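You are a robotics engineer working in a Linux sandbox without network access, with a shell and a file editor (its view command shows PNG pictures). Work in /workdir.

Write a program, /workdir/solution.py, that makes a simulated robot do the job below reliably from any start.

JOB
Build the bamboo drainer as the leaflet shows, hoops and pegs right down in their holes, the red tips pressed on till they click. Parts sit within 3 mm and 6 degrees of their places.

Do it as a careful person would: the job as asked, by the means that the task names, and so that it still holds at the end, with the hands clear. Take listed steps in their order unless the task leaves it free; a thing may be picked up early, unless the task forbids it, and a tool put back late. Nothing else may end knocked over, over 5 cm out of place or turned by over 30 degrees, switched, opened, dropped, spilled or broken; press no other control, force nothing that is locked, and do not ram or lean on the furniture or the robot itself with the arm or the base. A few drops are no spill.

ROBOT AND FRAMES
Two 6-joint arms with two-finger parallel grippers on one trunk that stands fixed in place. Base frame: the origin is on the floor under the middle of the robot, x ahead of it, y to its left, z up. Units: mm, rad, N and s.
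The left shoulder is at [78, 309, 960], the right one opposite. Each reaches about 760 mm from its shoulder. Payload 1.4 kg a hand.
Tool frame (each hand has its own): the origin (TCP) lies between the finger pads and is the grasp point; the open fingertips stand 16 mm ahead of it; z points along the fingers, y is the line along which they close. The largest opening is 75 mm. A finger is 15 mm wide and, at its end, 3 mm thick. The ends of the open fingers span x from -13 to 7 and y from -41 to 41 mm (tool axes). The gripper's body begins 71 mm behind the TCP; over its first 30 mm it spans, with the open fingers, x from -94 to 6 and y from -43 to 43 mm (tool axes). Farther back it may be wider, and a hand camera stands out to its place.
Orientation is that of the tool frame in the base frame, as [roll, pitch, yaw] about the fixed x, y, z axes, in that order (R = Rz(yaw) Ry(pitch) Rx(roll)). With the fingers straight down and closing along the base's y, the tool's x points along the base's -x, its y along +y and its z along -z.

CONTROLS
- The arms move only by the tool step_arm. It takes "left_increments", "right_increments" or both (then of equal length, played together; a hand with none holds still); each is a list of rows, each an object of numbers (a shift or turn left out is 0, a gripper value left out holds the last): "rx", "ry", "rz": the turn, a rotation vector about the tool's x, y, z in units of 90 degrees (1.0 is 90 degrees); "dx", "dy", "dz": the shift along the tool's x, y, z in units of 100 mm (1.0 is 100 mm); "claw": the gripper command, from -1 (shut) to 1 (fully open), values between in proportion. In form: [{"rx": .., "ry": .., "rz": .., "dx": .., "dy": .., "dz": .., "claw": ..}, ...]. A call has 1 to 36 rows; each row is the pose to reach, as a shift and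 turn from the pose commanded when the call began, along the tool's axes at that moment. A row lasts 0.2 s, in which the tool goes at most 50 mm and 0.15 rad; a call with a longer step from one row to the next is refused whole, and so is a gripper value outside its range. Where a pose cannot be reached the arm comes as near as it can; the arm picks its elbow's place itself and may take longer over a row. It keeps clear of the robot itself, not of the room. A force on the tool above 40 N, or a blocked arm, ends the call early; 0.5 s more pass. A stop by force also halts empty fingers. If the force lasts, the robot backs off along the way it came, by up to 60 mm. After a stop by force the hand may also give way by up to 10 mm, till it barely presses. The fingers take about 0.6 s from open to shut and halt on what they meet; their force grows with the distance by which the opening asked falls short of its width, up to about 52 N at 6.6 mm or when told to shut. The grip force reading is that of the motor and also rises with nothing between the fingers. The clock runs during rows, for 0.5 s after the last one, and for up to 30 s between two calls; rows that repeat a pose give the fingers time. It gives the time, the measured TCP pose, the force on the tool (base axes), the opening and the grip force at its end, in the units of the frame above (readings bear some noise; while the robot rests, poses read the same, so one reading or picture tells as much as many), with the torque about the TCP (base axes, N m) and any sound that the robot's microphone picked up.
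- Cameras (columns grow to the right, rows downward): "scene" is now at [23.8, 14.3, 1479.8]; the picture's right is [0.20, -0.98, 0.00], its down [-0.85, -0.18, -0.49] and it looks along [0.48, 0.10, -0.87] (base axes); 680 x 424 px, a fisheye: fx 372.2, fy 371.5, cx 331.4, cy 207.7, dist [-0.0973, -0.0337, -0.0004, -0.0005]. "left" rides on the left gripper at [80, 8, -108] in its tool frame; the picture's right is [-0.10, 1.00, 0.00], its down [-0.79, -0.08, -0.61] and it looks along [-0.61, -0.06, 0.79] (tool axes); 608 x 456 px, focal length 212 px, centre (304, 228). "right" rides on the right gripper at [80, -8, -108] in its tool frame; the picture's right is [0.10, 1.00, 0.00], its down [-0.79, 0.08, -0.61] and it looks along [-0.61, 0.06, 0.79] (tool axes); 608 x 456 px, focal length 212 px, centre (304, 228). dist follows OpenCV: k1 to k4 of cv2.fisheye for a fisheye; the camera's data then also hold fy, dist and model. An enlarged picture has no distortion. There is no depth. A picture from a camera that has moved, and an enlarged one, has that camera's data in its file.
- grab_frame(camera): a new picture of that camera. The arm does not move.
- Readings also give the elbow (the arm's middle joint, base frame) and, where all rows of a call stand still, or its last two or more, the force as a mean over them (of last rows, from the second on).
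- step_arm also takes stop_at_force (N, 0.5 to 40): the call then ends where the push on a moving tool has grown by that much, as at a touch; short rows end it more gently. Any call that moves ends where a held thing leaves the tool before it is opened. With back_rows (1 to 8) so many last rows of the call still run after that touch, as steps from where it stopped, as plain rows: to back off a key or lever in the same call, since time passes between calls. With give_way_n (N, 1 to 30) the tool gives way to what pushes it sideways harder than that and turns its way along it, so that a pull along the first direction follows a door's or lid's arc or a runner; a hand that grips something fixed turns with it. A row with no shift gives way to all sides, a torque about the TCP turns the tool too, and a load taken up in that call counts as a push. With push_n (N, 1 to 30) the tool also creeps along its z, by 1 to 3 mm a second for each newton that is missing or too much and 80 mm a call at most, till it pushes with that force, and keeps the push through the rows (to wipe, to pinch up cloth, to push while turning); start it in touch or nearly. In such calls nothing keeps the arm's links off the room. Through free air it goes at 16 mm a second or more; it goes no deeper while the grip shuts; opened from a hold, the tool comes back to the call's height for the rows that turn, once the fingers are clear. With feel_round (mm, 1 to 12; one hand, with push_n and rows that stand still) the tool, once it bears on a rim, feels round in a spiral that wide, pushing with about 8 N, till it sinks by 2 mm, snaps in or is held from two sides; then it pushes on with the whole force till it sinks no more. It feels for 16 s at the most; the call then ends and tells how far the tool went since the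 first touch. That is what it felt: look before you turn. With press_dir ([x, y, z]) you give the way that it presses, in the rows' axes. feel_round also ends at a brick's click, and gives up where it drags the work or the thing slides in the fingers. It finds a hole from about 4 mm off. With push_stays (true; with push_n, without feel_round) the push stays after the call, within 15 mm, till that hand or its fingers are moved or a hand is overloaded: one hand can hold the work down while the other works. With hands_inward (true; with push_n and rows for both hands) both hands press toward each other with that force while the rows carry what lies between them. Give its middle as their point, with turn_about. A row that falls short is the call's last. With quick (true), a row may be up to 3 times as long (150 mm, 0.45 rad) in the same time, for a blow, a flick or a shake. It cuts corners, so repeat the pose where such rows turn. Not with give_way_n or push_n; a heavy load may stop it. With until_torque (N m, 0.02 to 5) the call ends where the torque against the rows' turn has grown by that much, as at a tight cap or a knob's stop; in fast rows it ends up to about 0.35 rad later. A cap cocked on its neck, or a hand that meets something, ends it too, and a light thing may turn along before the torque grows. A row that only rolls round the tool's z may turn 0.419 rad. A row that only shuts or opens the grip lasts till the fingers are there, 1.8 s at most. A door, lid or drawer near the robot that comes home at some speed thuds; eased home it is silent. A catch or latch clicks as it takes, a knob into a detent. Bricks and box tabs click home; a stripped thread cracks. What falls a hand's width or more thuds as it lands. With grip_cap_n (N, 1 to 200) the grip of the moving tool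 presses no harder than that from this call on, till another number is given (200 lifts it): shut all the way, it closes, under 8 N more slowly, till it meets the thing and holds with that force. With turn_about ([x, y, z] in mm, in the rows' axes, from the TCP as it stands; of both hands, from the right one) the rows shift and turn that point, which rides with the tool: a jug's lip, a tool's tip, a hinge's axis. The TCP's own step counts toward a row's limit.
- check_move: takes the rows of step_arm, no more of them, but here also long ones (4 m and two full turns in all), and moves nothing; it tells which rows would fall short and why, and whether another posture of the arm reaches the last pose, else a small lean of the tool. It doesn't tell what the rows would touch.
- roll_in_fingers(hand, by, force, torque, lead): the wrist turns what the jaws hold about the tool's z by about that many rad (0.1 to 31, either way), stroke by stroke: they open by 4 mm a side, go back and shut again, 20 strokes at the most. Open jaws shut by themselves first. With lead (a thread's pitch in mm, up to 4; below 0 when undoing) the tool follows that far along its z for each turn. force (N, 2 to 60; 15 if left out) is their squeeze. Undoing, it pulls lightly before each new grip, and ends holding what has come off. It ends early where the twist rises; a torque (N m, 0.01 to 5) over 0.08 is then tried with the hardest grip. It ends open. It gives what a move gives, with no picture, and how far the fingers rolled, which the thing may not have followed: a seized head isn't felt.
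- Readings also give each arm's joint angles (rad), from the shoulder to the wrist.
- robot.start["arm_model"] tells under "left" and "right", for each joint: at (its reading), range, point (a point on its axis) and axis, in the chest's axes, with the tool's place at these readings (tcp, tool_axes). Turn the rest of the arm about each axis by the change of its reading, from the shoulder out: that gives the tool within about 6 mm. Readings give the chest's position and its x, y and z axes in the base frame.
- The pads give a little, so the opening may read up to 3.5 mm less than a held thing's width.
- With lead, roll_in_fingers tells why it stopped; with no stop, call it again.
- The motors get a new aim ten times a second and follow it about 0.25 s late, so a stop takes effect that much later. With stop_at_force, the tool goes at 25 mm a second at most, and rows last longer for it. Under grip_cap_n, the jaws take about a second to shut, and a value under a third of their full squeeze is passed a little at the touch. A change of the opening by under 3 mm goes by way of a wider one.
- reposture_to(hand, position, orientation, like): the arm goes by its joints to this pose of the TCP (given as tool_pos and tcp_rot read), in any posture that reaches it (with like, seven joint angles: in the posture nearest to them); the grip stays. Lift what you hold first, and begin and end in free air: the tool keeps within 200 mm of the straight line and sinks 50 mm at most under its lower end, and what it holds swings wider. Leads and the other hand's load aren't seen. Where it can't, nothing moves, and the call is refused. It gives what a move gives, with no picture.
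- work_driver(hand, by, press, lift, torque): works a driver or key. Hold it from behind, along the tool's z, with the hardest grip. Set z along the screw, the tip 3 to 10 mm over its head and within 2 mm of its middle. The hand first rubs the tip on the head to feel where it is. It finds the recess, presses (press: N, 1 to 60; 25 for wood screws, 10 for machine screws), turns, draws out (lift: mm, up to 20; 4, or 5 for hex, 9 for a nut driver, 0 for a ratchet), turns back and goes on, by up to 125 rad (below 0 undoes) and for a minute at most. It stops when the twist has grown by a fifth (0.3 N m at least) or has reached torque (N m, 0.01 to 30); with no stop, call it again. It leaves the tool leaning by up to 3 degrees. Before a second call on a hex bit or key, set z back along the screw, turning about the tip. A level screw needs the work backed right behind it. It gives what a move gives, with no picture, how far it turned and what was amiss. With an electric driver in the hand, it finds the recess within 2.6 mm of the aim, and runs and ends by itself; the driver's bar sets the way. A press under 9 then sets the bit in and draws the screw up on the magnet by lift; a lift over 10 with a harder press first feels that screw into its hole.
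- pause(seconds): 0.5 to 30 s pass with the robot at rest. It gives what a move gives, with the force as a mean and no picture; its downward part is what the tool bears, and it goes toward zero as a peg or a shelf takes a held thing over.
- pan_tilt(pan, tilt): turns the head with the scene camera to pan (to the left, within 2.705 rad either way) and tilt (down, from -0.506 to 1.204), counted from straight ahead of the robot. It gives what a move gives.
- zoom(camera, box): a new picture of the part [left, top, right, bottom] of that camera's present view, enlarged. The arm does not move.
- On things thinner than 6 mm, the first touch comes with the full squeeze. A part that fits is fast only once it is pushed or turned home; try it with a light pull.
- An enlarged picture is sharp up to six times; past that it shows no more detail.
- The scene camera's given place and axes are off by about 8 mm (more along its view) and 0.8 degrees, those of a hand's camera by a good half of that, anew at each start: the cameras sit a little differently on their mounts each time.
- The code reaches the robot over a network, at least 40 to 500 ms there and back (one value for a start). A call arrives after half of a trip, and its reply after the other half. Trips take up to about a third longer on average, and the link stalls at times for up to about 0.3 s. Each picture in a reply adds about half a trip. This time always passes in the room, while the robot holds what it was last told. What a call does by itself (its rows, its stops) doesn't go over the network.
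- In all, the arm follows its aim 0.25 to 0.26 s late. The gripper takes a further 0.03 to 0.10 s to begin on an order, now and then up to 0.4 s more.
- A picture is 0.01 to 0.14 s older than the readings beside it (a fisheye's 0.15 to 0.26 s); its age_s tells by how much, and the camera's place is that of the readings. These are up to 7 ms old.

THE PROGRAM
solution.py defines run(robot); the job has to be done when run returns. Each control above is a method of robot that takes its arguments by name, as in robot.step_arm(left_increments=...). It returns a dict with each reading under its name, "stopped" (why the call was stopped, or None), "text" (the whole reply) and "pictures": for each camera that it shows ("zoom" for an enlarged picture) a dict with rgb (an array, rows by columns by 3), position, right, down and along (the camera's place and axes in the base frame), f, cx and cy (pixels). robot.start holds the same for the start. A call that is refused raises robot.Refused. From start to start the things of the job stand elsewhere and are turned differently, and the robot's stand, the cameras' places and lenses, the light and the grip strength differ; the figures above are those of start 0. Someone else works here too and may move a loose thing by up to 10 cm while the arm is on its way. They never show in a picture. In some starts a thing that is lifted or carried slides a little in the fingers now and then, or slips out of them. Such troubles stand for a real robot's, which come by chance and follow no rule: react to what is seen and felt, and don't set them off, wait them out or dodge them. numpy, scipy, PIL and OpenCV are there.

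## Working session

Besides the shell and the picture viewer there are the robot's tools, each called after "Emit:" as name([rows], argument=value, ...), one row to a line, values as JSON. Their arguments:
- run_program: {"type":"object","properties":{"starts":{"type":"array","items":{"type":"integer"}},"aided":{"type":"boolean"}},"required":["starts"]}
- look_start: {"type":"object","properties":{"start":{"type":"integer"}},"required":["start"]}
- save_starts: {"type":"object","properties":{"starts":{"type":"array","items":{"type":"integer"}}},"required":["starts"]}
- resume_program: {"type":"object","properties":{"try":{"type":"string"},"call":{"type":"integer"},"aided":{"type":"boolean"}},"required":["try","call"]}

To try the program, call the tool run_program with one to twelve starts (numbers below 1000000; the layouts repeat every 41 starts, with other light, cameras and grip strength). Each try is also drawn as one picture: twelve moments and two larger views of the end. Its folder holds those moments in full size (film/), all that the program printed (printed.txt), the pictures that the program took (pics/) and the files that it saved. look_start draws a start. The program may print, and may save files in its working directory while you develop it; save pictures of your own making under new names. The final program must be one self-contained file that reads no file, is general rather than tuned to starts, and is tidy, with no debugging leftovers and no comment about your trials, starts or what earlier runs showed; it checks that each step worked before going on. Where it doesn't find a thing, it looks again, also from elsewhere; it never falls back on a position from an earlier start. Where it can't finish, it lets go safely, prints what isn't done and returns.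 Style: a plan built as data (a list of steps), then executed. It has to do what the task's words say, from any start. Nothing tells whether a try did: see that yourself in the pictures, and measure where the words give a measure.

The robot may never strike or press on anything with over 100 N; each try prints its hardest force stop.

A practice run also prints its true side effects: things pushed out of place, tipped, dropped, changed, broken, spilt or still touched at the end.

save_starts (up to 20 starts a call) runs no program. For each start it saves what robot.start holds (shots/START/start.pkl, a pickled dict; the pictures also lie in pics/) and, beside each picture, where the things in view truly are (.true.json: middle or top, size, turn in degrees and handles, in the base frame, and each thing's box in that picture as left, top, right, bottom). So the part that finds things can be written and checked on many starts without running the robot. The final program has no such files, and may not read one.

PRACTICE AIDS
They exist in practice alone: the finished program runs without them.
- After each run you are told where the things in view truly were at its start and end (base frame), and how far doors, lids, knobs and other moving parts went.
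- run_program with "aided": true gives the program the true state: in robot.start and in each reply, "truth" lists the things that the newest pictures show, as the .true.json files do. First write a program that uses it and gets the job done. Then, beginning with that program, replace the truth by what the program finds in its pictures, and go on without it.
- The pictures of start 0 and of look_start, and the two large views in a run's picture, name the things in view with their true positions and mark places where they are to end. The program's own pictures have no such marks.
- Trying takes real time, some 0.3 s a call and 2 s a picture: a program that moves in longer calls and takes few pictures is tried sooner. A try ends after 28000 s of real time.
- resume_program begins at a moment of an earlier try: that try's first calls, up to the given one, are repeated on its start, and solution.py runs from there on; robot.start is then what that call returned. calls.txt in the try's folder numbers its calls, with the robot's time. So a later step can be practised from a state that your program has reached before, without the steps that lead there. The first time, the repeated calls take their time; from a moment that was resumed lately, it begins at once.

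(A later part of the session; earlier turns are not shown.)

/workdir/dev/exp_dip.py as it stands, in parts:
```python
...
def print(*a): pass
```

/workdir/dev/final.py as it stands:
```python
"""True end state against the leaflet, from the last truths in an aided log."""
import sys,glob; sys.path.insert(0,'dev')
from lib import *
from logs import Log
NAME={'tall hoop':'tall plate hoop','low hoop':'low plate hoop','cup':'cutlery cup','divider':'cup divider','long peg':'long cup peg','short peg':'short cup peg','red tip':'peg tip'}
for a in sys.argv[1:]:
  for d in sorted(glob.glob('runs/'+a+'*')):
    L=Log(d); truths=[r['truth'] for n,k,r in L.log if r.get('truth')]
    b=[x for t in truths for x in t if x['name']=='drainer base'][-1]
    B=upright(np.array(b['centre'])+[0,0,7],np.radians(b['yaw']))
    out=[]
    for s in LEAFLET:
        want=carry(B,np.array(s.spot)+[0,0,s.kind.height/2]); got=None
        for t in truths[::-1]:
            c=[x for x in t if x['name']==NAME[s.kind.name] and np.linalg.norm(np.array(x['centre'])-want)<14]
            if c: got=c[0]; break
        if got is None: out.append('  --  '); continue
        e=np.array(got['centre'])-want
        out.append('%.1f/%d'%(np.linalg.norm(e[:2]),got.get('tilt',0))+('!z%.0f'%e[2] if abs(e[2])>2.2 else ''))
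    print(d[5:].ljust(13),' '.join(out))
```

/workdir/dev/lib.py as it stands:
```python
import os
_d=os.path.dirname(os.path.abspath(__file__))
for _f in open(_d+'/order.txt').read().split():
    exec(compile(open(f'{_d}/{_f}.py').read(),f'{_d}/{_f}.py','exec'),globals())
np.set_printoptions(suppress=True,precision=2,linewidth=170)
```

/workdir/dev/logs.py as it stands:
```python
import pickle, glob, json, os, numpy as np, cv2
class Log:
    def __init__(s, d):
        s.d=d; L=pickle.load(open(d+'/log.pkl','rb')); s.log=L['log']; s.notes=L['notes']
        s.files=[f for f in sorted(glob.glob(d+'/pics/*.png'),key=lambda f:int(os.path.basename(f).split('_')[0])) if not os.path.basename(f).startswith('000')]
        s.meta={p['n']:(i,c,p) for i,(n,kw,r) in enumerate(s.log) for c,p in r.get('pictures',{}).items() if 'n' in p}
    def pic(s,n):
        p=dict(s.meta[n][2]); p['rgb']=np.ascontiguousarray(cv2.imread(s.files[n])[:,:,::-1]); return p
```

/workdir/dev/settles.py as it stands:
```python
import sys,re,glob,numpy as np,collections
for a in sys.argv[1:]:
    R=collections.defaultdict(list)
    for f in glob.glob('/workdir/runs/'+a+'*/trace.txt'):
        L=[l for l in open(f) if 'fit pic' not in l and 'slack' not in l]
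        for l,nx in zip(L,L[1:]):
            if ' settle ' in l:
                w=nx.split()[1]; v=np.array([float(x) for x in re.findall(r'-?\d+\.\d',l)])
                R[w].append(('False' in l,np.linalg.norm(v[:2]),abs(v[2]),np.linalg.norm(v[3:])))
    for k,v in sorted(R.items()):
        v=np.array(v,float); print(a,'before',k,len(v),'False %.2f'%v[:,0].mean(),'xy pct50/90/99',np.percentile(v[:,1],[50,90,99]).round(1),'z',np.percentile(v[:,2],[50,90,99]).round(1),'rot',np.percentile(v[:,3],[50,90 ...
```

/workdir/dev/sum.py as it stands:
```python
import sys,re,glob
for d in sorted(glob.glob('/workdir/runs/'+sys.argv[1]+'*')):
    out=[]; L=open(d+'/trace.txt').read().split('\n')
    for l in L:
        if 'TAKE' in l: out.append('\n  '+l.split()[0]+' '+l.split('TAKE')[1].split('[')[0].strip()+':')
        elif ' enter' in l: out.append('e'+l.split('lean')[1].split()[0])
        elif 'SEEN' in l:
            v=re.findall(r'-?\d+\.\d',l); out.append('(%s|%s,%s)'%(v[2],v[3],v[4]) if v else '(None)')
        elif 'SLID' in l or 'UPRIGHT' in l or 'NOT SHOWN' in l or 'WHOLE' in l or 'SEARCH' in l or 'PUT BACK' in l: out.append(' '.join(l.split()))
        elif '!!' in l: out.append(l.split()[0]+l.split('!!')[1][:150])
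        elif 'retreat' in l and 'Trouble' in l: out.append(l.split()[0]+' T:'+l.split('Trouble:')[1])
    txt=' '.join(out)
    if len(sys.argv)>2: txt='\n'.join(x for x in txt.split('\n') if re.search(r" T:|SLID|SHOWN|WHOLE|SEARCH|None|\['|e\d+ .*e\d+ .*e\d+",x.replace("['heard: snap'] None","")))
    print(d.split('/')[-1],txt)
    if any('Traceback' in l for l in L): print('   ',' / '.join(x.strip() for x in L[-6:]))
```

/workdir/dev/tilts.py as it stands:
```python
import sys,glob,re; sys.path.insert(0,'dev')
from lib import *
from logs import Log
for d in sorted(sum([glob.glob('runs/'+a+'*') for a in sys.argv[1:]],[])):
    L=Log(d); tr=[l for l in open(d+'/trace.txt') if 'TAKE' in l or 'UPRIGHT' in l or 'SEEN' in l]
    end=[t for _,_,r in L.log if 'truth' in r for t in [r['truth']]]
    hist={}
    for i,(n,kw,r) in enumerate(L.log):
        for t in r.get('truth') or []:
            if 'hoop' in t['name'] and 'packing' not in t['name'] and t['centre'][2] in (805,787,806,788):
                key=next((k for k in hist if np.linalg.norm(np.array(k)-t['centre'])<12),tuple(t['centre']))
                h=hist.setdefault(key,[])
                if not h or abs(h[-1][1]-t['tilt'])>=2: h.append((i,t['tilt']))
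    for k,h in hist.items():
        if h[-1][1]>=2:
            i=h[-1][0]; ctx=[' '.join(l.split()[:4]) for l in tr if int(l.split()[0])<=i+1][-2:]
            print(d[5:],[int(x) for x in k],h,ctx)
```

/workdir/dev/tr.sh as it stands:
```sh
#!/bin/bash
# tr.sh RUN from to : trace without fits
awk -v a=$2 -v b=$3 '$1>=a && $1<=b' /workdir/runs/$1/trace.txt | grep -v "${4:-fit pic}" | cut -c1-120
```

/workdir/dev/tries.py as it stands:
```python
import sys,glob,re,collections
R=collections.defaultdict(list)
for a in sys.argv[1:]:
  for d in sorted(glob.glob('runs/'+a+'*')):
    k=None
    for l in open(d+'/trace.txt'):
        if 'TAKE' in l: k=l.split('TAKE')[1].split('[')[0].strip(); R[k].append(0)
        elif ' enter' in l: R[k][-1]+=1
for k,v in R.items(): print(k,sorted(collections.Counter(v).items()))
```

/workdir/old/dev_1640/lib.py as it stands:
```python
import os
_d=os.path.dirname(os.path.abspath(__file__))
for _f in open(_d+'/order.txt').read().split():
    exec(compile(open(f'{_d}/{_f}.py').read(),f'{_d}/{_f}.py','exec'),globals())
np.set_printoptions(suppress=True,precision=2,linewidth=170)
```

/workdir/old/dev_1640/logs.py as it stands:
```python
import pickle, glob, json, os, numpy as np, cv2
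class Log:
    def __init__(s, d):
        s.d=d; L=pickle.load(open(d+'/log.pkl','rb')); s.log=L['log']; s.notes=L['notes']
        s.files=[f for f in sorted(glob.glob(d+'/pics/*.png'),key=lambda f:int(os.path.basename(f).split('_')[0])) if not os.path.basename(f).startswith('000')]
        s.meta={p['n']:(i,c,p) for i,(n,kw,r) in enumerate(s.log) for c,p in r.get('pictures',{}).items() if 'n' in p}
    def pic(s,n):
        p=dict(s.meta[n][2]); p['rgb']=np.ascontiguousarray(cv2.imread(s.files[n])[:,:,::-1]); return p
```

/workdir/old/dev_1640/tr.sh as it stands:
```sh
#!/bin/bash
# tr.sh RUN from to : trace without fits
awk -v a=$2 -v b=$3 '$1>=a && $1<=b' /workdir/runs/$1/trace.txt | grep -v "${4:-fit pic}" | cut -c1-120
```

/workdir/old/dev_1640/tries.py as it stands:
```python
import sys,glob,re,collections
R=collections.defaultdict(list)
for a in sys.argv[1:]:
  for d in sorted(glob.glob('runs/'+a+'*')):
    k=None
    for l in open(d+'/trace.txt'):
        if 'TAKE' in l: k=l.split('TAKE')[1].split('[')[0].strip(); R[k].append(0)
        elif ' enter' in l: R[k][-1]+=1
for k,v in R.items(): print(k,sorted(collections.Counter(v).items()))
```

Emit:
run_program(starts=[61,62,63,64,65,66,67,68,69,130,219,140], aided=true)

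```text
start 61: the program ran to its end; ended at 1210 s after 691 calls; force stops 0; side effects: none; picture: runs/035_start61/film.png
truly, at the start (base frame, mm): drainer base middle [566.0, -57.0, 758.0], turned -88.0 degrees; tall plate hoop middle [449.0, 258.0, 801.0], turned -76.0 degrees; tall plate hoop middle [470.0, 172.0, 801.0], turned -76.0 degrees; low plate hoop middle [438.0, 300.0, 783.0], turned -76.0 degrees; low plate hoop middle [459.0, 215.0, 783.0], turned -76.0 degrees; cutlery cup middle [606.0, 301.0, 805.0], turned -159.0 degrees; cup divider middle [596.0, 226.0, 815.0], turned -76.0 degrees; long cup peg middle [591.0, -302.0, 810.0], turned -78.0 degrees; long cup peg middle [605.0, -370.0, 810.0], turned -78.0 degrees; short cup peg middle [527.0, -315.0, 790.0], turned -78.0 degrees; short cup peg middle [542.0, -384.0, 790.0], turned -78.0 degrees; peg tip middle [489.0, -295.0, 770.0], turned 20.0 degrees; peg tip middle [507.0, -385.0, 770.0], turned 75.0 degrees; peg tip middle [454.0, -325.0, 770.0], turned 57.0 degrees; peg tip middle [433.0, -417.0, 770.0], turned -41.0 degrees; peg packing middle [515.0, -354.0, 750.0], turned -78.0 degrees
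truly, at the end (base frame, mm): drainer base middle [566.0, -57.0, 758.0], turned -88.0 degrees; tall plate hoop middle [563.0, 81.0, 805.0], turned -88.0 degrees; tall plate hoop middle [564.0, 49.0, 805.0], turned -88.0 degrees; low plate hoop middle [564.0, 17.0, 787.0], turned -89.0 degrees; low plate hoop middle [565.0, -15.0, 787.0], turned -88.0 degrees; cutlery cup middle [571.0, -181.0, 810.0], turned -142.0 degrees; cup divider middle [572.0, -180.0, 824.0], turned -87.0 degrees; long cup peg middle [618.0, -60.0, 814.0], turned -54.0 degrees; long cup peg middle [620.0, -128.0, 814.0], turned -59.0 degrees; short cup peg middle [518.0, -63.0, 794.0], turned -70.0 degrees; short cup peg middle [520.0, -130.0, 794.0], turned -116.0 degrees; peg tip middle [620.0, -128.0, 883.0], turned 77.0 degrees; peg tip middle [618.0, -60.0, 883.0], turned 147.0 degrees; peg tip middle [518.0, -63.0, 843.0], turned 104.0 degrees; peg tip middle [520.0, -130.0, 843.0], turned 34.0 degrees
The drainer is built.

start 62: the program ran to its end; ended at 1360 s after 714 calls; force stops 0; side effects: none; picture: runs/035_start62/film.png
truly, at the start (base frame, mm): drainer base middle [472.0, -1.0, 758.0], turned 0.0 degrees; tall plate hoop middle [419.0, 392.0, 801.0], turned -77.0 degrees; tall plate hoop middle [439.0, 306.0, 801.0], turned -77.0 degrees; low plate hoop middle [409.0, 435.0, 783.0], turned -77.0 degrees; low plate hoop middle [429.0, 349.0, 783.0], turned -77.0 degrees; cutlery cup middle [545.0, 446.0, 805.0], turned -77.0 degrees; cup divider middle [554.0, 341.0, 815.0], turned -121.0 degrees; long cup peg middle [557.0, -179.0, 810.0], turned -89.0 degrees; long cup peg middle [559.0, -249.0, 810.0], turned -89.0 degrees; short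 cup peg middle [492.0, -181.0, 790.0], turned -89.0 degrees; short cup peg middle [494.0, -251.0, 790.0], turned -89.0 degrees; peg tip middle [427.0, -182.0, 770.0], turned 91.0 degrees; peg tip middle [416.0, -260.0, 770.0], turned -21.0 degrees; peg tip middle [375.0, -183.0, 770.0], turned 91.0 degrees; peg tip middle [377.0, -253.0, 770.0], turned 91.0 degrees; hoop packing middle [482.0, 384.0, 750.0], turned -77.0 degrees
truly, at the end (base frame, mm): drainer base middle [472.0, -1.0, 758.0], turned 0.0 degrees; tall plate hoop middle [366.0, 0.0, 805.0], turned 180.0 degrees; tall plate hoop middle [334.0, 0.0, 805.0], turned 180.0 degrees; low plate hoop middle [430.0, 0.0, 787.0], turned 180.0 degrees; low plate hoop middle [398.0, 0.0, 787.0], turned 180.0 degrees; cutlery cup middle [596.0, 0.0, 810.0], turned -126.0 degrees; cup divider middle [597.0, 0.0, 824.0], turned 179.0 degrees; long cup peg middle [478.0, 51.0, 814.0], turned -66.0 degrees; long cup peg middle [544.0, 51.0, 814.0], turned -59.0 degrees; short cup peg middle [544.0, -50.0, 794.0], turned -33.0 degrees; short cup peg middle [477.0, -49.0, 794.0], turned 100.0 degrees; peg tip middle [544.0, 51.0, 883.0], turned 162.0 degrees; peg tip middle [544.0, -50.0, 843.0], turned 49.0 degrees; peg tip middle [478.0, 51.0, 883.0], turned 172.0 degrees; peg tip middle [477.0, -49.0, 843.0], turned 142.0 degrees
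The drainer is built.

start 63: the program ran to its end; ended at 1540 s after 721 calls; force stops 0; side effects: none; picture: runs/035_start63/film.png
truly, at the start (base frame, mm): drainer base middle [468.0, -69.0, 758.0], turned -111.0 degrees; tall plate hoop middle [422.0, 269.0, 801.0], turned -96.0 degrees; tall plate hoop middle [413.0, 181.0, 801.0], turned -96.0 degrees; low plate hoop middle [426.0, 312.0, 783.0], turned -96.0 degrees; low plate hoop middle [417.0, 225.0, 783.0], turned -96.0 degrees; cutlery cup middle [558.0, 278.0, 805.0], turned -96.0 degrees; cup divider middle [550.0, 188.0, 815.0], turned -96.0 degrees; long cup peg middle [535.0, -404.0, 810.0], turned -82.0 degrees; short cup peg middle [460.0, -344.0, 790.0], turned -82.0 degrees; short cup peg middle [471.0, -413.0, 790.0], turned -82.0 degrees; peg tip middle [407.0, -341.0, 770.0], turned 61.0 degrees; peg tip middle [444.0, -446.0, 770.0], turned -92.0 degrees; peg tip middle [345.0, -361.0, 770.0], turned 98.0 degrees; peg tip middle [355.0, -430.0, 770.0], turned 98.0 degrees; peg packing middle [446.0, -382.0, 750.0], turned -82.0 degrees; hoop packing middle [479.0, 241.0, 750.0], turned -96.0 degrees
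truly, at the end (base frame, mm): drainer base middle [468.0, -69.0, 758.0], turned -111.0 degrees; tall plate hoop middle [517.0, 61.0, 805.0], turned -111.0 degrees; tall plate hoop middle [506.0, 31.0, 805.0], turned -111.0 degrees; low plate hoop middle [483.0, -29.0, 787.0], turned -111.0 degrees; low plate hoop middle [494.0, 1.0, 787.0], turned -110.0 degrees; cutlery cup middle [427.0, -185.0, 810.0], turned -140.0 degrees; cup divider middle [427.0, -185.0, 824.0], turned -110.0 degrees; long cup peg middle [515.0, -91.0, 814.0], turned 101.0 degrees; long cup peg middle [491.0, -154.0, 814.0], turned -40.0 degrees; short cup peg middle [421.0, -56.0, 794.0], turned -33.0 degrees; short cup peg middle [398.0, -119.0, 794.0], turned 30.0 degrees; peg tip middle [421.0, -56.0, 843.0], turned 81.0 degrees; peg tip middle [398.0, -119.0, 843.0], turned 131.0 degrees; peg tip middle [515.0, -91.0, 883.0], turned 103.0 degrees; peg tip middle [491.0, -154.0, 883.0], turned 115.0 degrees
The drainer is built.

start 64: the program ran to its end; ended at 1264 s after 770 calls; force stops 0; side effects: none; picture: runs/035_start64/film.png
truly, at the start (base frame, mm): drainer base middle [426.0, -31.0, 758.0], turned -91.0 degrees; tall plate hoop middle [354.0, 286.0, 801.0], turned -69.0 degrees; tall plate hoop middle [385.0, 203.0, 801.0], turned -69.0 degrees; low plate hoop middle [338.0, 327.0, 783.0], turned -69.0 degrees; low plate hoop middle [369.0, 244.0, 783.0], turned -69.0 degrees; cutlery cup middle [462.0, 363.0, 805.0], turned -179.0 degrees; cup divider middle [523.0, 287.0, 815.0], turned -140.0 degrees; long cup peg middle [452.0, -271.0, 810.0], turned -81.0 degrees; long cup peg middle [463.0, -340.0, 810.0], turned -81.0 degrees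; short cup peg middle [387.0, -281.0, 790.0], turned -81.0 degrees; short cup peg middle [398.0, -350.0, 790.0], turned -81.0 degrees; peg tip middle [323.0, -291.0, 770.0], turned 99.0 degrees; peg tip middle [334.0, -361.0, 770.0], turned 99.0 degrees; peg tip middle [272.0, -300.0, 770.0], turned 99.0 degrees; peg tip middle [283.0, -369.0, 770.0], turned 99.0 degrees; peg packing middle [373.0, -319.0, 750.0], turned -81.0 degrees
truly, at the end (base frame, mm): drainer base middle [426.0, -31.0, 758.0], turned -91.0 degrees; tall plate hoop middle [428.0, 75.0, 805.0], turned -91.0 degrees; tall plate hoop middle [429.0, 107.0, 805.0], turned -91.0 degrees; low plate hoop middle [427.0, 43.0, 787.0], turned -91.0 degrees; low plate hoop middle [427.0, 11.0, 787.0], turned -91.0 degrees; cutlery cup middle [427.0, -155.0, 810.0], turned 75.0 degrees; cup divider middle [427.0, -156.0, 824.0], turned 179.0 degrees; long cup peg middle [478.0, -37.0, 814.0], turned -48.0 degrees; long cup peg middle [477.0, -103.0, 814.0], turned -58.0 degrees; short cup peg middle [378.0, -35.0, 794.0], turned -131.0 degrees; short cup peg middle [377.0, -102.0, 794.0], turned 29.0 degrees; peg tip middle [477.0, -103.0, 883.0], turned 89.0 degrees; peg tip middle [478.0, -37.0, 883.0], turned -144.0 degrees; peg tip middle [377.0, -102.0, 843.0], turned -141.0 degrees; peg tip middle [378.0, -35.0, 843.0], turned 54.0 degrees
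Once more: the hand does not see the red tip where it was.
The drainer is built.

start 65: the program ran to its end; ended at 1523 s after 755 calls; force stops 0; side effects: none; picture: runs/035_start65/film.png
truly, at the start (base frame, mm): drainer base middle [418.0, -52.0, 758.0], turned -1.0 degrees; tall plate hoop middle [422.0, 293.0, 801.0], turned -91.0 degrees; tall plate hoop middle [420.0, 205.0, 801.0], turned -91.0 degrees; low plate hoop middle [423.0, 337.0, 783.0], turned -91.0 degrees; low plate hoop middle [421.0, 249.0, 783.0], turned -91.0 degrees; cutlery cup middle [558.0, 313.0, 805.0], turned -91.0 degrees; cup divider middle [568.0, 204.0, 815.0], turned -50.0 degrees; long cup peg middle [519.0, -303.0, 810.0], turned -85.0 degrees; long cup peg middle [525.0, -373.0, 810.0], turned -85.0 degrees; short cup peg middle [455.0, -309.0, 790.0], turned -85.0 degrees; short cup peg middle [460.0, -379.0, 790.0], turned -85.0 degrees; peg tip middle [390.0, -314.0, 770.0], turned 95.0 degrees; peg tip middle [396.0, -384.0, 770.0], turned 95.0 degrees; peg tip middle [338.0, -319.0, 770.0], turned 95.0 degrees; peg tip middle [344.0, -388.0, 770.0], turned 95.0 degrees; peg packing middle [438.0, -345.0, 750.0], turned -85.0 degrees
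truly, at the end (base frame, mm): drainer base middle [418.0, -52.0, 758.0], turned -1.0 degrees; tall plate hoop middle [311.0, -51.0, 805.0], turned 179.0 degrees; tall plate hoop middle [280.0, -50.0, 805.0], turned 179.0 degrees; low plate hoop middle [375.0, -51.0, 787.0], turned 179.0 degrees; low plate hoop middle [344.0, -51.0, 787.0], turned 179.0 degrees; cutlery cup middle [541.0, -52.0, 810.0], turned -128.0 degrees; cup divider middle [541.0, -53.0, 824.0], turned -91.0 degrees; long cup peg middle [490.0, 0.0, 814.0], turned -43.0 degrees; long cup peg middle [423.0, 0.0, 814.0], turned 173.0 degrees; short cup peg middle [489.0, -101.0, 794.0], turned 105.0 degrees; short cup peg middle [422.0, -100.0, 794.0], turned 140.0 degrees; peg tip middle [423.0, 0.0, 883.0], turned 79.0 degrees; peg tip middle [490.0, 0.0, 883.0], turned 85.0 degrees; peg tip middle [489.0, -101.0, 843.0], turned 154.0 degrees; peg tip middle [422.0, -100.0, 843.0], turned 115.0 degrees
The drainer is built.

start 66: the program ran to its end; ended at 1348 s after 724 calls; force stops 0; side effects: none; picture: runs/035_start66/film.png
truly, at the start (base frame, mm): drainer base middle [489.0, -121.0, 758.0], turned 82.0 degrees; tall plate hoop middle [418.0, 210.0, 801.0], turned -90.0 degrees; tall plate hoop middle [417.0, 122.0, 801.0], turned -90.0 degrees; low plate hoop middle [418.0, 254.0, 783.0], turned -90.0 degrees; low plate hoop middle [417.0, 166.0, 783.0], turned -90.0 degrees; cutlery cup middle [553.0, 232.0, 805.0], turned -90.0 degrees; cup divider middle [518.0, 158.0, 815.0], turned -16.0 degrees; long cup peg middle [572.0, -403.0, 810.0], turned -92.0 degrees; long cup peg middle [570.0, -473.0, 810.0], turned -92.0 degrees; short cup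 peg middle [507.0, -401.0, 790.0], turned -92.0 degrees; short cup peg middle [505.0, -471.0, 790.0], turned -92.0 degrees; peg tip middle [470.0, -372.0, 770.0], turned -76.0 degrees; peg tip middle [440.0, -469.0, 770.0], turned 88.0 degrees; peg tip middle [400.0, -405.0, 770.0], turned -154.0 degrees; peg tip middle [391.0, -493.0, 770.0], turned 146.0 degrees; peg packing middle [486.0, -436.0, 750.0], turned -92.0 degrees
truly, at the end (base frame, mm): drainer base middle [489.0, -121.0, 758.0], turned 82.0 degrees; tall plate hoop middle [471.0, -258.0, 805.0], turned -98.0 degrees; tall plate hoop middle [475.0, -226.0, 805.0], turned -98.0 degrees; low plate hoop middle [480.0, -195.0, 787.0], turned -98.0 degrees; low plate hoop middle [484.0, -163.0, 787.0], turned -98.0 degrees; cutlery cup middle [503.0, 2.0, 810.0], turned -140.0 degrees; cup divider middle [503.0, 2.0, 824.0], turned -8.0 degrees; long cup peg middle [447.0, -43.0, 814.0], turned -63.0 degrees; long cup peg middle [438.0, -110.0, 814.0], turned -34.0 degrees; short cup peg middle [538.0, -122.0, 794.0], turned -47.0 degrees; short cup peg middle [547.0, -56.0, 794.0], turned -58.0 degrees; peg tip middle [547.0, -56.0, 843.0], turned -74.0 degrees; peg tip middle [438.0, -110.0, 883.0], turned 140.0 degrees; peg tip middle [538.0, -122.0, 843.0], turned -143.0 degrees; peg tip middle [447.0, -43.0, 883.0], turned -161.0 degrees
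The drainer is built.

start 67: the program ran to its end; ended at 1353 s after 776 calls; force stops 0; side effects: none; picture: runs/035_start67/film.png
truly, at the start (base frame, mm): drainer base middle [496.0, 35.0, 758.0], turned -88.0 degrees; tall plate hoop middle [353.0, 365.0, 801.0], turned -83.0 degrees; tall plate hoop middle [364.0, 278.0, 801.0], turned -83.0 degrees; low plate hoop middle [347.0, 409.0, 783.0], turned -83.0 degrees; low plate hoop middle [358.0, 321.0, 783.0], turned -83.0 degrees; cutlery cup middle [510.0, 419.0, 805.0], turned -152.0 degrees; cup divider middle [484.0, 318.0, 815.0], turned -173.0 degrees; long cup peg middle [487.0, -230.0, 810.0], turned -60.0 degrees; long cup peg middle [522.0, -291.0, 810.0], turned -60.0 degrees; short cup peg middle [431.0, -263.0, 790.0], turned -60.0 degrees; short cup peg middle [466.0, -323.0, 790.0], turned -60.0 degrees; peg tip middle [374.0, -295.0, 770.0], turned 120.0 degrees; peg tip middle [429.0, -337.0, 770.0], turned -41.0 degrees; peg tip middle [331.0, -293.0, 770.0], turned 168.0 degrees; peg tip middle [385.0, -383.0, 770.0], turned -112.0 degrees; peg packing middle [431.0, -303.0, 750.0], turned -60.0 degrees
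truly, at the end (base frame, mm): drainer base middle [496.0, 35.0, 758.0], turned -88.0 degrees; tall plate hoop middle [492.0, 173.0, 805.0], turned -88.0 degrees; tall plate hoop middle [493.0, 138.0, 805.0], turned -88.0 degrees; low plate hoop middle [494.0, 108.0, 787.0], turned -88.0 degrees; low plate hoop middle [495.0, 77.0, 787.0], turned -88.0 degrees; cutlery cup middle [502.0, -90.0, 810.0], turned 125.0 degrees; cup divider middle [503.0, -91.0, 824.0], turned -179.0 degrees; long cup peg middle [550.0, -35.0, 814.0], turned -54.0 degrees; long cup peg middle [548.0, 31.0, 814.0], turned -27.0 degrees; short cup peg middle [448.0, 29.0, 794.0], turned 137.0 degrees; short cup peg middle [451.0, -39.0, 794.0], turned 46.0 degrees; peg tip middle [448.0, 29.0, 843.0], turned 87.0 degrees; peg tip middle [548.0, 31.0, 883.0], turned 34.0 degrees; peg tip middle [451.0, -39.0, 843.0], turned 15.0 degrees; peg tip middle [550.0, -35.0, 883.0], turned -5.0 degrees
Once more: the hand does not see the red tip where it was.
The drainer is built.

start 68: the program ran to its end; ended at 1301 s after 742 calls; force stops 0; side effects: none; picture: runs/035_start68/film.png
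truly, at the start (base frame, mm): drainer base middle [530.0, -36.0, 758.0], turned 44.0 degrees; tall plate hoop middle [483.0, 297.0, 801.0], turned -70.0 degrees; tall plate hoop middle [513.0, 215.0, 801.0], turned -70.0 degrees; low plate hoop middle [467.0, 339.0, 783.0], turned -70.0 degrees; low plate hoop middle [498.0, 256.0, 783.0], turned -70.0 degrees; cutlery cup middle [601.0, 366.0, 805.0], turned -70.0 degrees; cup divider middle [654.0, 265.0, 815.0], turned 24.0 degrees; long cup peg middle [615.0, -308.0, 810.0], turned -99.0 degrees; long cup peg middle [604.0, -378.0, 810.0], turned -99.0 degrees; short cup peg middle [551.0, -298.0, 790.0], turned -99.0 degrees; short cup peg middle [540.0, -367.0, 790.0], turned -99.0 degrees; peg tip middle [487.0, -275.0, 770.0], turned 80.0 degrees; peg tip middle [476.0, -357.0, 770.0], turned 81.0 degrees; peg tip middle [435.0, -280.0, 770.0], turned 81.0 degrees; peg tip middle [424.0, -349.0, 770.0], turned 81.0 degrees; hoop packing middle [547.0, 298.0, 750.0], turned -70.0 degrees
truly, at the end (base frame, mm): drainer base middle [530.0, -36.0, 758.0], turned 44.0 degrees; tall plate hoop middle [431.0, -132.0, 805.0], turned -136.0 degrees; tall plate hoop middle [454.0, -109.0, 805.0], turned -136.0 degrees; low plate hoop middle [477.0, -87.0, 787.0], turned -136.0 degrees; low plate hoop middle [500.0, -65.0, 787.0], turned -136.0 degrees; cutlery cup middle [618.0, 51.0, 810.0], turned -98.0 degrees; cup divider middle [618.0, 50.0, 824.0], turned 43.0 degrees; long cup peg middle [498.0, 5.0, 814.0], turned -66.0 degrees; long cup peg middle [546.0, 52.0, 814.0], turned -67.0 degrees; short cup peg middle [615.0, -21.0, 794.0], turned -81.0 degrees; short cup peg middle [567.0, -67.0, 794.0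], turned -38.0 degrees; peg tip middle [615.0, -21.0, 843.0], turned 116.0 degrees; peg tip middle [546.0, 52.0, 883.0], turned 86.0 degrees; peg tip middle [567.0, -67.0, 843.0], turned 53.0 degrees; peg tip middle [498.0, 5.0, 883.0], turned 70.0 degrees
Once more: the hand does not see the red tip where it was.
The drainer is built.

start 69: the program ran to its end; ended at 1334 s after 807 calls; force stops 0; side effects: none; picture: runs/035_start69/film.png
truly, at the start (base frame, mm): drainer base middle [537.0, 43.0, 758.0], turned 173.0 degrees; tall plate hoop middle [483.0, 299.0, 801.0], turned -91.0 degrees; tall plate hoop middle [480.0, 211.0, 801.0], turned -91.0 degrees; low plate hoop middle [484.0, 343.0, 783.0], turned -91.0 degrees; low plate hoop middle [481.0, 255.0, 783.0], turned -91.0 degrees; cutlery cup middle [609.0, 318.0, 805.0], turned -101.0 degrees; cup divider middle [616.0, 229.0, 815.0], turned -91.0 degrees; long cup peg middle [625.0, -300.0, 810.0], turned -111.0 degrees; long cup peg middle [600.0, -366.0, 810.0], turned -111.0 degrees; short cup peg middle [564.0, -277.0, 790.0], turned -111.0 degrees; short cup peg middle [539.0, -342.0, 790.0], turned -111.0 degrees; peg tip middle [528.0, -273.0, 770.0], turned 61.0 degrees; peg tip middle [455.0, -235.0, 770.0], turned 69.0 degrees; peg tip middle [430.0, -301.0, 770.0], turned 69.0 degrees; peg packing middle [533.0, -303.0, 750.0], turned -111.0 degrees; hoop packing middle [542.0, 276.0, 750.0], turned -91.0 degrees
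truly, at the end (base frame, mm): drainer base middle [537.0, 43.0, 758.0], turned 173.0 degrees; tall plate hoop middle [642.0, 30.0, 805.0], turned 173.0 degrees; tall plate hoop middle [674.0, 26.0, 805.0], turned -7.0 degrees; low plate hoop middle [610.0, 34.0, 787.0], turned 173.0 degrees; low plate hoop middle [578.0, 38.0, 787.0], turned 173.0 degrees; cutlery cup middle [414.0, 56.0, 810.0], turned -137.0 degrees; cup divider middle [415.0, 56.0, 824.0], turned -97.0 degrees; long cup peg middle [459.0, 0.0, 814.0], turned -67.0 degrees; long cup peg middle [526.0, -8.0, 814.0], turned -77.0 degrees; short cup peg middle [538.0, 91.0, 794.0], turned -65.0 degrees; short cup peg middle [471.0, 100.0, 794.0], turned -43.0 degrees; peg tip middle [538.0, 91.0, 843.0], turned 125.0 degrees; peg tip middle [471.0, 100.0, 843.0], turned 159.0 degrees; peg tip middle [526.0, -8.0, 883.0], turned 48.0 degrees; peg tip middle [459.0, 0.0, 883.0], turned 58.0 degrees
The drainer is built.

start 130: the program ran to its end; ended at 1335 s after 757 calls; force stops 0; side effects: none; picture: runs/035_start130/film.png
truly, at the start (base frame, mm): drainer base middle [499.0, 0.0, 758.0], turned -93.0 degrees; tall plate hoop middle [387.0, 317.0, 801.0], turned -91.0 degrees; tall plate hoop middle [386.0, 229.0, 801.0], turned -91.0 degrees; low plate hoop middle [388.0, 361.0, 783.0], turned -91.0 degrees; low plate hoop middle [387.0, 273.0, 783.0], turned -91.0 degrees; cutlery cup middle [523.0, 338.0, 805.0], turned -91.0 degrees; cup divider middle [491.0, 257.0, 815.0], turned 34.0 degrees; long cup peg middle [502.0, -264.0, 810.0], turned -91.0 degrees; long cup peg middle [501.0, -334.0, 810.0], turned -91.0 degrees; short cup peg middle [437.0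, -264.0, 790.0], turned -91.0 degrees; short cup peg middle [436.0, -334.0, 790.0], turned -91.0 degrees; peg tip middle [385.0, -247.0, 770.0], turned 115.0 degrees; peg tip middle [398.0, -333.0, 770.0], turned -4.0 degrees; peg tip middle [320.0, -263.0, 770.0], turned 89.0 degrees; peg tip middle [319.0, -333.0, 770.0], turned 89.0 degrees; peg packing middle [417.0, -298.0, 750.0], turned -91.0 degrees
truly, at the end (base frame, mm): drainer base middle [499.0, 0.0, 758.0], turned -93.0 degrees; tall plate hoop middle [506.0, 141.0, 805.0], turned -93.0 degrees; tall plate hoop middle [504.0, 106.0, 805.0], turned -93.0 degrees; low plate hoop middle [501.0, 42.0, 787.0], turned -93.0 degrees; low plate hoop middle [503.0, 74.0, 787.0], turned -92.0 degrees; cutlery cup middle [495.0, -124.0, 810.0], turned -169.0 degrees; cup divider middle [495.0, -123.0, 824.0], turned -3.0 degrees; long cup peg middle [548.0, -74.0, 814.0], turned -60.0 degrees; long cup peg middle [551.0, -7.0, 814.0], turned -67.0 degrees; short cup peg middle [451.0, -2.0, 794.0], turned -30.0 degrees; short cup peg middle [448.0, -69.0, 794.0], turned 17.0 degrees; peg tip middle [547.0, -74.0, 883.0], turned 66.0 degrees; peg tip middle [551.0, -7.0, 883.0], turned -26.0 degrees; peg tip middle [451.0, -2.0, 843.0], turned -93.0 degrees; peg tip middle [448.0, -69.0, 843.0], turned -143.0 degrees
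The drainer is built.

start 219: the program ran to its end; ended at 1450 s after 795 calls; force stops 0; side effects: none; picture: runs/035_start219/film.png
truly, at the start (base frame, mm): drainer base middle [561.0, -21.0, 758.0], turned 97.0 degrees; tall plate hoop middle [524.0, 306.0, 801.0], turned -92.0 degrees; tall plate hoop middle [521.0, 218.0, 801.0], turned -92.0 degrees; low plate hoop middle [525.0, 350.0, 783.0], turned -92.0 degrees; low plate hoop middle [522.0, 262.0, 783.0], turned -92.0 degrees; cutlery cup middle [679.0, 343.0, 805.0], turned 91.0 degrees; cup divider middle [640.0, 264.0, 815.0], turned -60.0 degrees; long cup peg middle [601.0, -299.0, 810.0], turned -79.0 degrees; long cup peg middle [614.0, -368.0, 810.0], turned -79.0 degrees; short cup peg middle [537.0, -312.0, 790.0], turned -79.0 degrees; short cup peg middle [551.0, -380.0, 790.0], turned -79.0 degrees; peg tip middle [500.0, -405.0, 770.0], turned -126.0 degrees; peg tip middle [436.0, -404.0, 770.0], turned 101.0 degrees; peg packing middle [524.0, -350.0, 750.0], turned -79.0 degrees
truly, at the end (base frame, mm): drainer base middle [561.0, -21.0, 758.0], turned 97.0 degrees; tall plate hoop middle [578.0, -157.0, 805.0], turned -83.0 degrees; tall plate hoop middle [575.0, -125.0, 805.0], turned -83.0 degrees; low plate hoop middle [566.0, -62.0, 787.0], turned -83.0 degrees; low plate hoop middle [570.0, -94.0, 787.0], turned -83.0 degrees; cutlery cup middle [543.0, 102.0, 810.0], turned 72.0 degrees; cup divider middle [545.0, 101.0, 824.0], turned -83.0 degrees; long cup peg middle [500.0, 45.0, 814.0], turned -42.0 degrees; long cup peg middle [509.0, -22.0, 814.0], turned -38.0 degrees; short cup peg middle [608.0, -9.0, 794.0], turned -14.0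 degrees; short cup peg middle [599.0, 57.0, 794.0], turned -38.0 degrees; peg tip middle [608.0, -9.0, 843.0], turned -79.0 degrees; peg tip middle [599.0, 57.0, 843.0], turned -90.0 degrees; peg tip middle [508.0, -22.0, 883.0], turned 84.0 degrees; peg tip middle [500.0, 45.0, 883.0], turned -166.0 degrees
Once more: the hand does not see the red tip where it was.
The drainer is built.

start 140: the program ran to its end; ended at 1300 s after 716 calls; force stops 0; side effects: none; picture: runs/035_start140/film.png
truly, at the start (base frame, mm): drainer base middle [479.0, -111.0, 758.0], turned -91.0 degrees; tall plate hoop middle [419.0, 209.0, 801.0], turned -80.0 degrees; tall plate hoop middle [434.0, 122.0, 801.0], turned -80.0 degrees; low plate hoop middle [411.0, 252.0, 783.0], turned -80.0 degrees; low plate hoop middle [427.0, 166.0, 783.0], turned -80.0 degrees; cutlery cup middle [522.0, 226.0, 805.0], turned 29.0 degrees; cup divider middle [581.0, 141.0, 815.0], turned -81.0 degrees; long cup peg middle [545.0, -412.0, 810.0], turned -90.0 degrees; long cup peg middle [545.0, -482.0, 810.0], turned -90.0 degrees; short cup peg middle [480.0, -412.0, 790.0], turned -90.0 degrees; short cup peg middle [480.0, -482.0, 790.0], turned -90.0 degrees; peg tip middle [415.0, -411.0, 770.0], turned 90.0 degrees; peg tip middle [415.0, -481.0, 770.0], turned 90.0 degrees; peg tip middle [363.0, -411.0, 770.0], turned 90.0 degrees; peg tip middle [363.0, -481.0, 770.0], turned 90.0 degrees; peg packing middle [460.0, -446.0, 750.0], turned -90.0 degrees
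truly, at the end (base frame, mm): drainer base middle [479.0, -111.0, 758.0], turned -91.0 degrees; tall plate hoop middle [480.0, -5.0, 805.0], turned -91.0 degrees; tall plate hoop middle [481.0, 27.0, 805.0], turned -91.0 degrees; low plate hoop middle [479.0, -37.0, 787.0], turned -91.0 degrees; low plate hoop middle [480.0, -69.0, 787.0], turned -91.0 degrees; cutlery cup middle [478.0, -234.0, 810.0], turned -43.0 degrees; cup divider middle [478.0, -235.0, 824.0], turned -89.0 degrees; long cup peg middle [530.0, -116.0, 814.0], turned -52.0 degrees; long cup peg middle [530.0, -183.0, 814.0], turned -56.0 degrees; short cup peg middle [431.0, -115.0, 794.0], turned 161.0 degrees; short cup peg middle [430.0, -182.0, 794.0], turned -58.0 degrees; peg tip middle [431.0, -115.0, 843.0], turned 150.0 degrees; peg tip middle [430.0, -182.0, 843.0], turned 149.0 degrees; peg tip middle [530.0, -116.0, 884.0], turned 160.0 degrees; peg tip middle [530.0, -183.0, 883.0], turned 110.0 degrees
The drainer is built.
```

```bash
cd /workdir; python3 dev/sum.py 035 x | cut -c1-170; python3 dev/final.py 035 | cut -c1-110; python3 dev/tries.py 035; python3 dev/settles.py 035 | grep "look\|wrig"; python3 dev/tilts.py 035
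```

```text
035_start130   203 low hoop: e20 e20 e21 (0.7|0.2,0.3) (0.1|-0.1,0.0) 
035_start140   350 divider: e60 (None) (-0.4|0.4,-0.2) 
  396 long peg: 408 SLID [0.4 -3.1 -0.8][0.5 0.1 0.1] sup 0.91 e11 (-0.9|0.4,0.2) (-0.2|0.2,0.1) 
035_start219   624 red tip: e52 654 ['heard: snap', 'stopped in row 4 (right hand): the arm was blocked; the commanded pose is now the measured one'] stopped in row 4 (ri
  706 red tip: 712 T: the hand does not see the red tip where it was 715 SEARCH red tip 130.0 Arm [495 -362 768][0.0 0.0 1.0] 
035_start61   308 divider: e65 (None) (-0.1|-0.4,0.9) 
035_start62 
035_start63   414 long peg: 424 SLID [0.2 -2.6 0.2][0.2 0.2 0.0] sup 0.80 e10 (-0.3|0.2,-0.1) (0.4|-0.0,-0.2) 
035_start64   584 red tip: 590 T: the hand does not see the red tip where it was 594 SEARCH red tip 130.0 Arm [383 -360 779][0.0 0.0 1.0] 
035_start65 
035_start66   370 long peg: 390 SLID [0.6 -2.6 -0.6][-0.7 -0.0 -0.1] sup 0.90 e9 (-1.5|0.3,0.2) (-1.3|0.2,0.2) 
035_start67   595 red tip: 601 T: the hand does not see the red tip where it was 606 SEARCH red tip 130.0 Arm [490 -294 775][0.0 0.0 1.0] 
035_start68   163 tall hoop: 176 SLID [-0.0 0.5 3.9][1.4 2.4 -0.4] sup 0.90 e32 (-0.1|-0.1,0.5) (0.1|-0.2,-0.1) 
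  295 cup: 314 SLID [-1.4 0.7 -5.0][-0.8 -1.9 -0.0] sup 0.91 e38 e39 (0.1|0.1,0.2) (0.2|0.0,-0.1) 
  564 red tip: 570 T: the hand does not see the red tip where it was 575 SEARCH red tip 130.0 Arm [537 -344 765][0.0 0.0 1.0] 
035_start69 
035_start130  3.0/3 0.6/0 0.1/0 0.2/0 0.6/0 0.5/0 0.4/0 0.7/0 0.1/0 0.5/0 0.4/0 0.4/1 0.1/0 0.5/0
035_start140  0.4/0 0.9/0 1.3/0 0.3/0 1.2/0 1.1/0 1.2/0 0.6/0 0.2/0 0.2/0 1.2/0 0.6/0 0.2/0 0.2/0
035_start219  1.1/0 1.7/0 0.6/0 0.8/0 1.0/0 1.3/0 0.8/0 1.3/0 1.6/0 1.3/0 1.0/1 1.3/0 1.6/1 1.3/1
035_start61   1.8/0 1.7/0 0.6/0 0.5/0 1.6/0 0.6/0 0.3/0 1.4/0 0.5/0 0.7/0 0.3/2 1.4/0 0.5/0 0.7/0
035_start62   1.0/0 1.0/0 1.0/0 1.0/0 1.3/0 1.9/0 1.4/0 0.4/0 0.4/0 1.2/0 1.4/0 0.4/0 0.4/0 1.2/0
035_start63   1.1/0 0.9/0 1.0/0 0.7/0 1.2/0 1.2/0 1.0/0 0.6/0 0.7/0 0.4/0 1.0/0 0.6/0 0.7/0 0.4/0
035_start64   0.6/0 0.2/0 0.3/0 0.3/0 1.1/0 1.8/0 0.4/0 0.6/0 0.2/0 0.2/0 0.4/0 0.6/0 0.2/0 0.2/1
035_start65   0.4/0 1.2/0 0.3/0 0.9/0 0.5/0 1.2/0 0.6/0 1.2/0 0.2/0 0.2/0 0.6/0 1.2/0 0.2/0 0.2/0
035_start66   1.2/0 0.8/0 1.4/0 0.9/0 1.1/0 1.1/0 0.9/0 0.4/0 1.4/0 1.0/0 0.9/0 0.4/0 1.4/0 1.0/0
035_start67   0.8/0 3.2/3 1.3/0 0.5/0 1.7/0 2.7/0 1.2/0 0.7/0 0.5/0 0.8/0 1.2/1 0.7/0 0.5/0 0.8/1
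035_start68   0.4/0 0.8/0 0.6/0 0.4/0 0.8/0 1.5/0 0.9/0 1.0/0 0.5/0 0.4/0 0.9/0 1.0/0 0.5/1 0.4/1
035_start69   0.2/0 0.4/0 0.6/0 0.8/0 0.2/0 0.9/0 0.2/0 0.5/0 0.2/0 1.1/0 0.2/0 0.5/1 0.2/0 1.1/0
tall hoop [(1, 23), (2, 1)]
low hoop [(1, 20), (2, 3), (3, 1)]
cup [(1, 11), (2, 1)]
divider [(1, 12)]
long peg [(1, 22), (2, 2)]
short peg [(1, 22), (2, 2)]
red tip [(0, 4), (1, 46), (2, 2)]
035 before look 314 False 0.20 xy pct50/90/99 [0.7 1.2 2.9] z [1.  1.8 3.6] rot [0.3 0.7 1.1]
035 before wriggle 181 False 0.31 xy pct50/90/99 [0.6 1.6 3.6] z [1.  1.9 4. ] rot [0.5 0.9 1.2]
035_start130 [505, 138, 805] [(157, 0), (162, 3), (168, 0), (169, 3), (177, 1), (178, 3), (186, 1), (187, 3), (193, 1), (194, 3)] ['190 SEEN tall hoop', '190 UPRIGHT']
035_start67 [493, 141, 805] [(112, 1), (244, 3)] ['207 SEEN tall hoop', '212 TAKE low hoop']
035_start69 [605, 33, 806] [(271, 0), (285, 3)] ['242 SEEN tall hoop', '248 TAKE low hoop']
```

```bash
cd /workdir && cat > dev/tiltlog.py <<'EOF'
import sys; sys.path.insert(0,'dev')
from lib import *
from logs import Log
np.set_printoptions(precision=1,suppress=True,linewidth=200,floatmode='fixed')
L=Log('runs/'+sys.argv[1]); c=np.array(eval(sys.argv[2])); side=sys.argv[5] if len(sys.argv)>5 else 'left'
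for i,(n,kw,r) in enumerate(L.log):
    if int(sys.argv[3])<=i<=int(sys.argv[4]) and side+'_tool_pos' in r:
        t=[t for t in r.get('truth') or [] if 'plate hoop' in t['name'] and np.linalg.norm(c-t['centre'])<10]
        print(i,len(kw.get(side+'_increments',[])),np.array(r[side+'_tool_pos']),r[side+'_opening'],[(x['centre'],x['tilt']) for x in t])
EOF
python3 dev/tiltlog.py 035_start130 "[505,138,805]" 156 180; bash dev/tr.sh 035_start130 156 200 'fit pic' | grep -v "fit pic\|slack" | cut -c1-100; grep TAKE runs/035_start130/trace.txt | head -3
```

```text
156 1 [505.8 140.8 857.3] 4.2 [([505.0, 138.0, 812.0], 0)]
157 2 [505.3 141.0 850.3] 4.2 [([505.0, 138.0, 805.0], 0)]
158 1 [505.4 141.5 849.4] 4.2 [([505.0, 138.0, 805.0], 0)]
159 2 [505.0 141.5 849.2] 4.2 [([505.0, 138.0, 805.0], 0)]
160 4 [505.9 140.8 850.1] 4.2 [([506.0, 138.0, 805.0], 0)]
162 4 [505.7 140.5 849.9] 24.3 [([505.0, 136.0, 805.0], 3)]
163 6 [502.1 143.7 879.5] 24.3 [([505.0, 136.0, 805.0], 3)]
165 6 [497.5 143.5 883.8] 24.3 [([505.0, 136.0, 805.0], 3)]
166 2 [499.2 144.6 879.8] 24.3 [([505.0, 136.0, 805.0], 3)]
167 6 [506.9 142.0 851.7] 24.3 [([505.0, 136.0, 805.0], 3)]
168 4 [507.0 141.8 850.6] 6.4 [([506.0, 139.0, 805.0], 0)]
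169 4 [506.4 142.2 849.5] 23.4 [([505.0, 136.0, 805.0], 3)]
170 6 [499.2 145.8 875.4] 23.4 [([505.0, 136.0, 805.0], 3)]
172 7 [501.7 146.6 886.8] 23.4 [([505.0, 136.0, 805.0], 3)]
173 3 [499.6 147.3 880.2] 23.4 [([505.0, 136.0, 805.0], 3)]
174 6 [505.3 144.6 850.0] 23.4 [([505.0, 136.0, 805.0], 3)]
175 2 [507.4 143.2 848.7] 23.4 [([505.0, 136.0, 805.0], 3)]
176 2 [507.5 144.2 849.1] 23.4 [([505.0, 136.0, 805.0], 3)]
177 4 [507.4 144.4 849.1] 5.1 [([506.0, 139.0, 805.0], 1)]
178 4 [508.4 143.9 849.8] 24.2 [([506.0, 140.0, 805.0], 3)]
179 6 [500.8 147.8 876.2] 24.2 [([506.0, 140.0, 805.0], 3)]
156   bear 0.0 [-0.5 0.3 7.7][0.2 0.2 0.3] F [2 -0 0]
157   bear 0.0 [-0.5 0.7 7.0][0.2 0.2 0.3] F [3 -0 0]
158   bear 3.0 [-0.8 1.1 0.1][0.3 0.1 0.2] F [2 0 1]
159   bear 3.0 [-0.4 1.7 -0.8][0.3 0.0 0.2] F [1 -1 5]
160   bear 6.0 [-1.0 1.7 -1.0][0.3 0.1 0.2] F [2 -0 8]
161   bear 0.0 [0.2 0.7 -0.1][0.2 -0.1 0.3] F [1 -0 0]
161   settle True [0.1 0.3 1.0][0.2 -0.1 0.3]
162   look [-0.0 -0.1 -0.3][0.3 -0.2 0.2] ERR [-0.4 -0.4 -0.6] tilt true 0 mine 0
162  SEEN tall hoop [0.0 0.0 -0.2][0.3 -0.1 0.2]
163   opening 24.3 grip 0.0
165  SEEN tall hoop [0.0 0.3 -0.3][2.8 -0.3 0.1]
165  UPRIGHT
167   settle True [-0.3 -0.8 0.1][0.1 -0.3 -0.1]
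168   settle True [0.2 -0.5 0.9][-0.0 -0.1 -0.0]
169   opening 6.4 grip 0.0
170   opening 23.4 grip 0.1
172  SEEN tall hoop [0.0 0.4 -0.3][3.0 -0.4 0.1]
172  UPRIGHT
174   settle True [-0.6 0.1 0.6][0.0 -0.4 0.0]
177   settle True [0.2 -0.1 -1.7][0.2 0.1 0.0]
178   opening 5.1 grip 0.5
179   opening 24.2 grip 0.1
181  SEEN tall hoop [-0.0 -0.5 -0.2][-2.3 -0.0 0.1]
181  UPRIGHT
184   settle True [-0.5 -0.3 -0.6][0.1 -0.2 -0.2]
186   settle True [0.5 0.6 0.3][-0.2 -0.3 0.0]
187   opening 6.8 grip 0.3
188   opening 23.7 grip 0.0
190  SEEN tall hoop [-0.0 -0.4 -0.1][-2.5 0.1 -0.0]
190  UPRIGHT
192   settle True [-0.2 -0.3 -1.3][-0.1 0.2 0.1]
193   settle True [-0.4 0.3 2.3][-0.0 0.1 0.0]
194   opening 5.2 grip 2.3
195   opening 23.5 grip 0.0
197  SEEN tall hoop [-0.0 -0.6 -0.1][-2.6 -0.0 -0.0]
 87 TAKE tall hoop [384 229 807] lean 16 left 
132 TAKE tall hoop [386 317 807] lean 16 left 
203 TAKE low hoop [387 361 789] lean 21 left 
```

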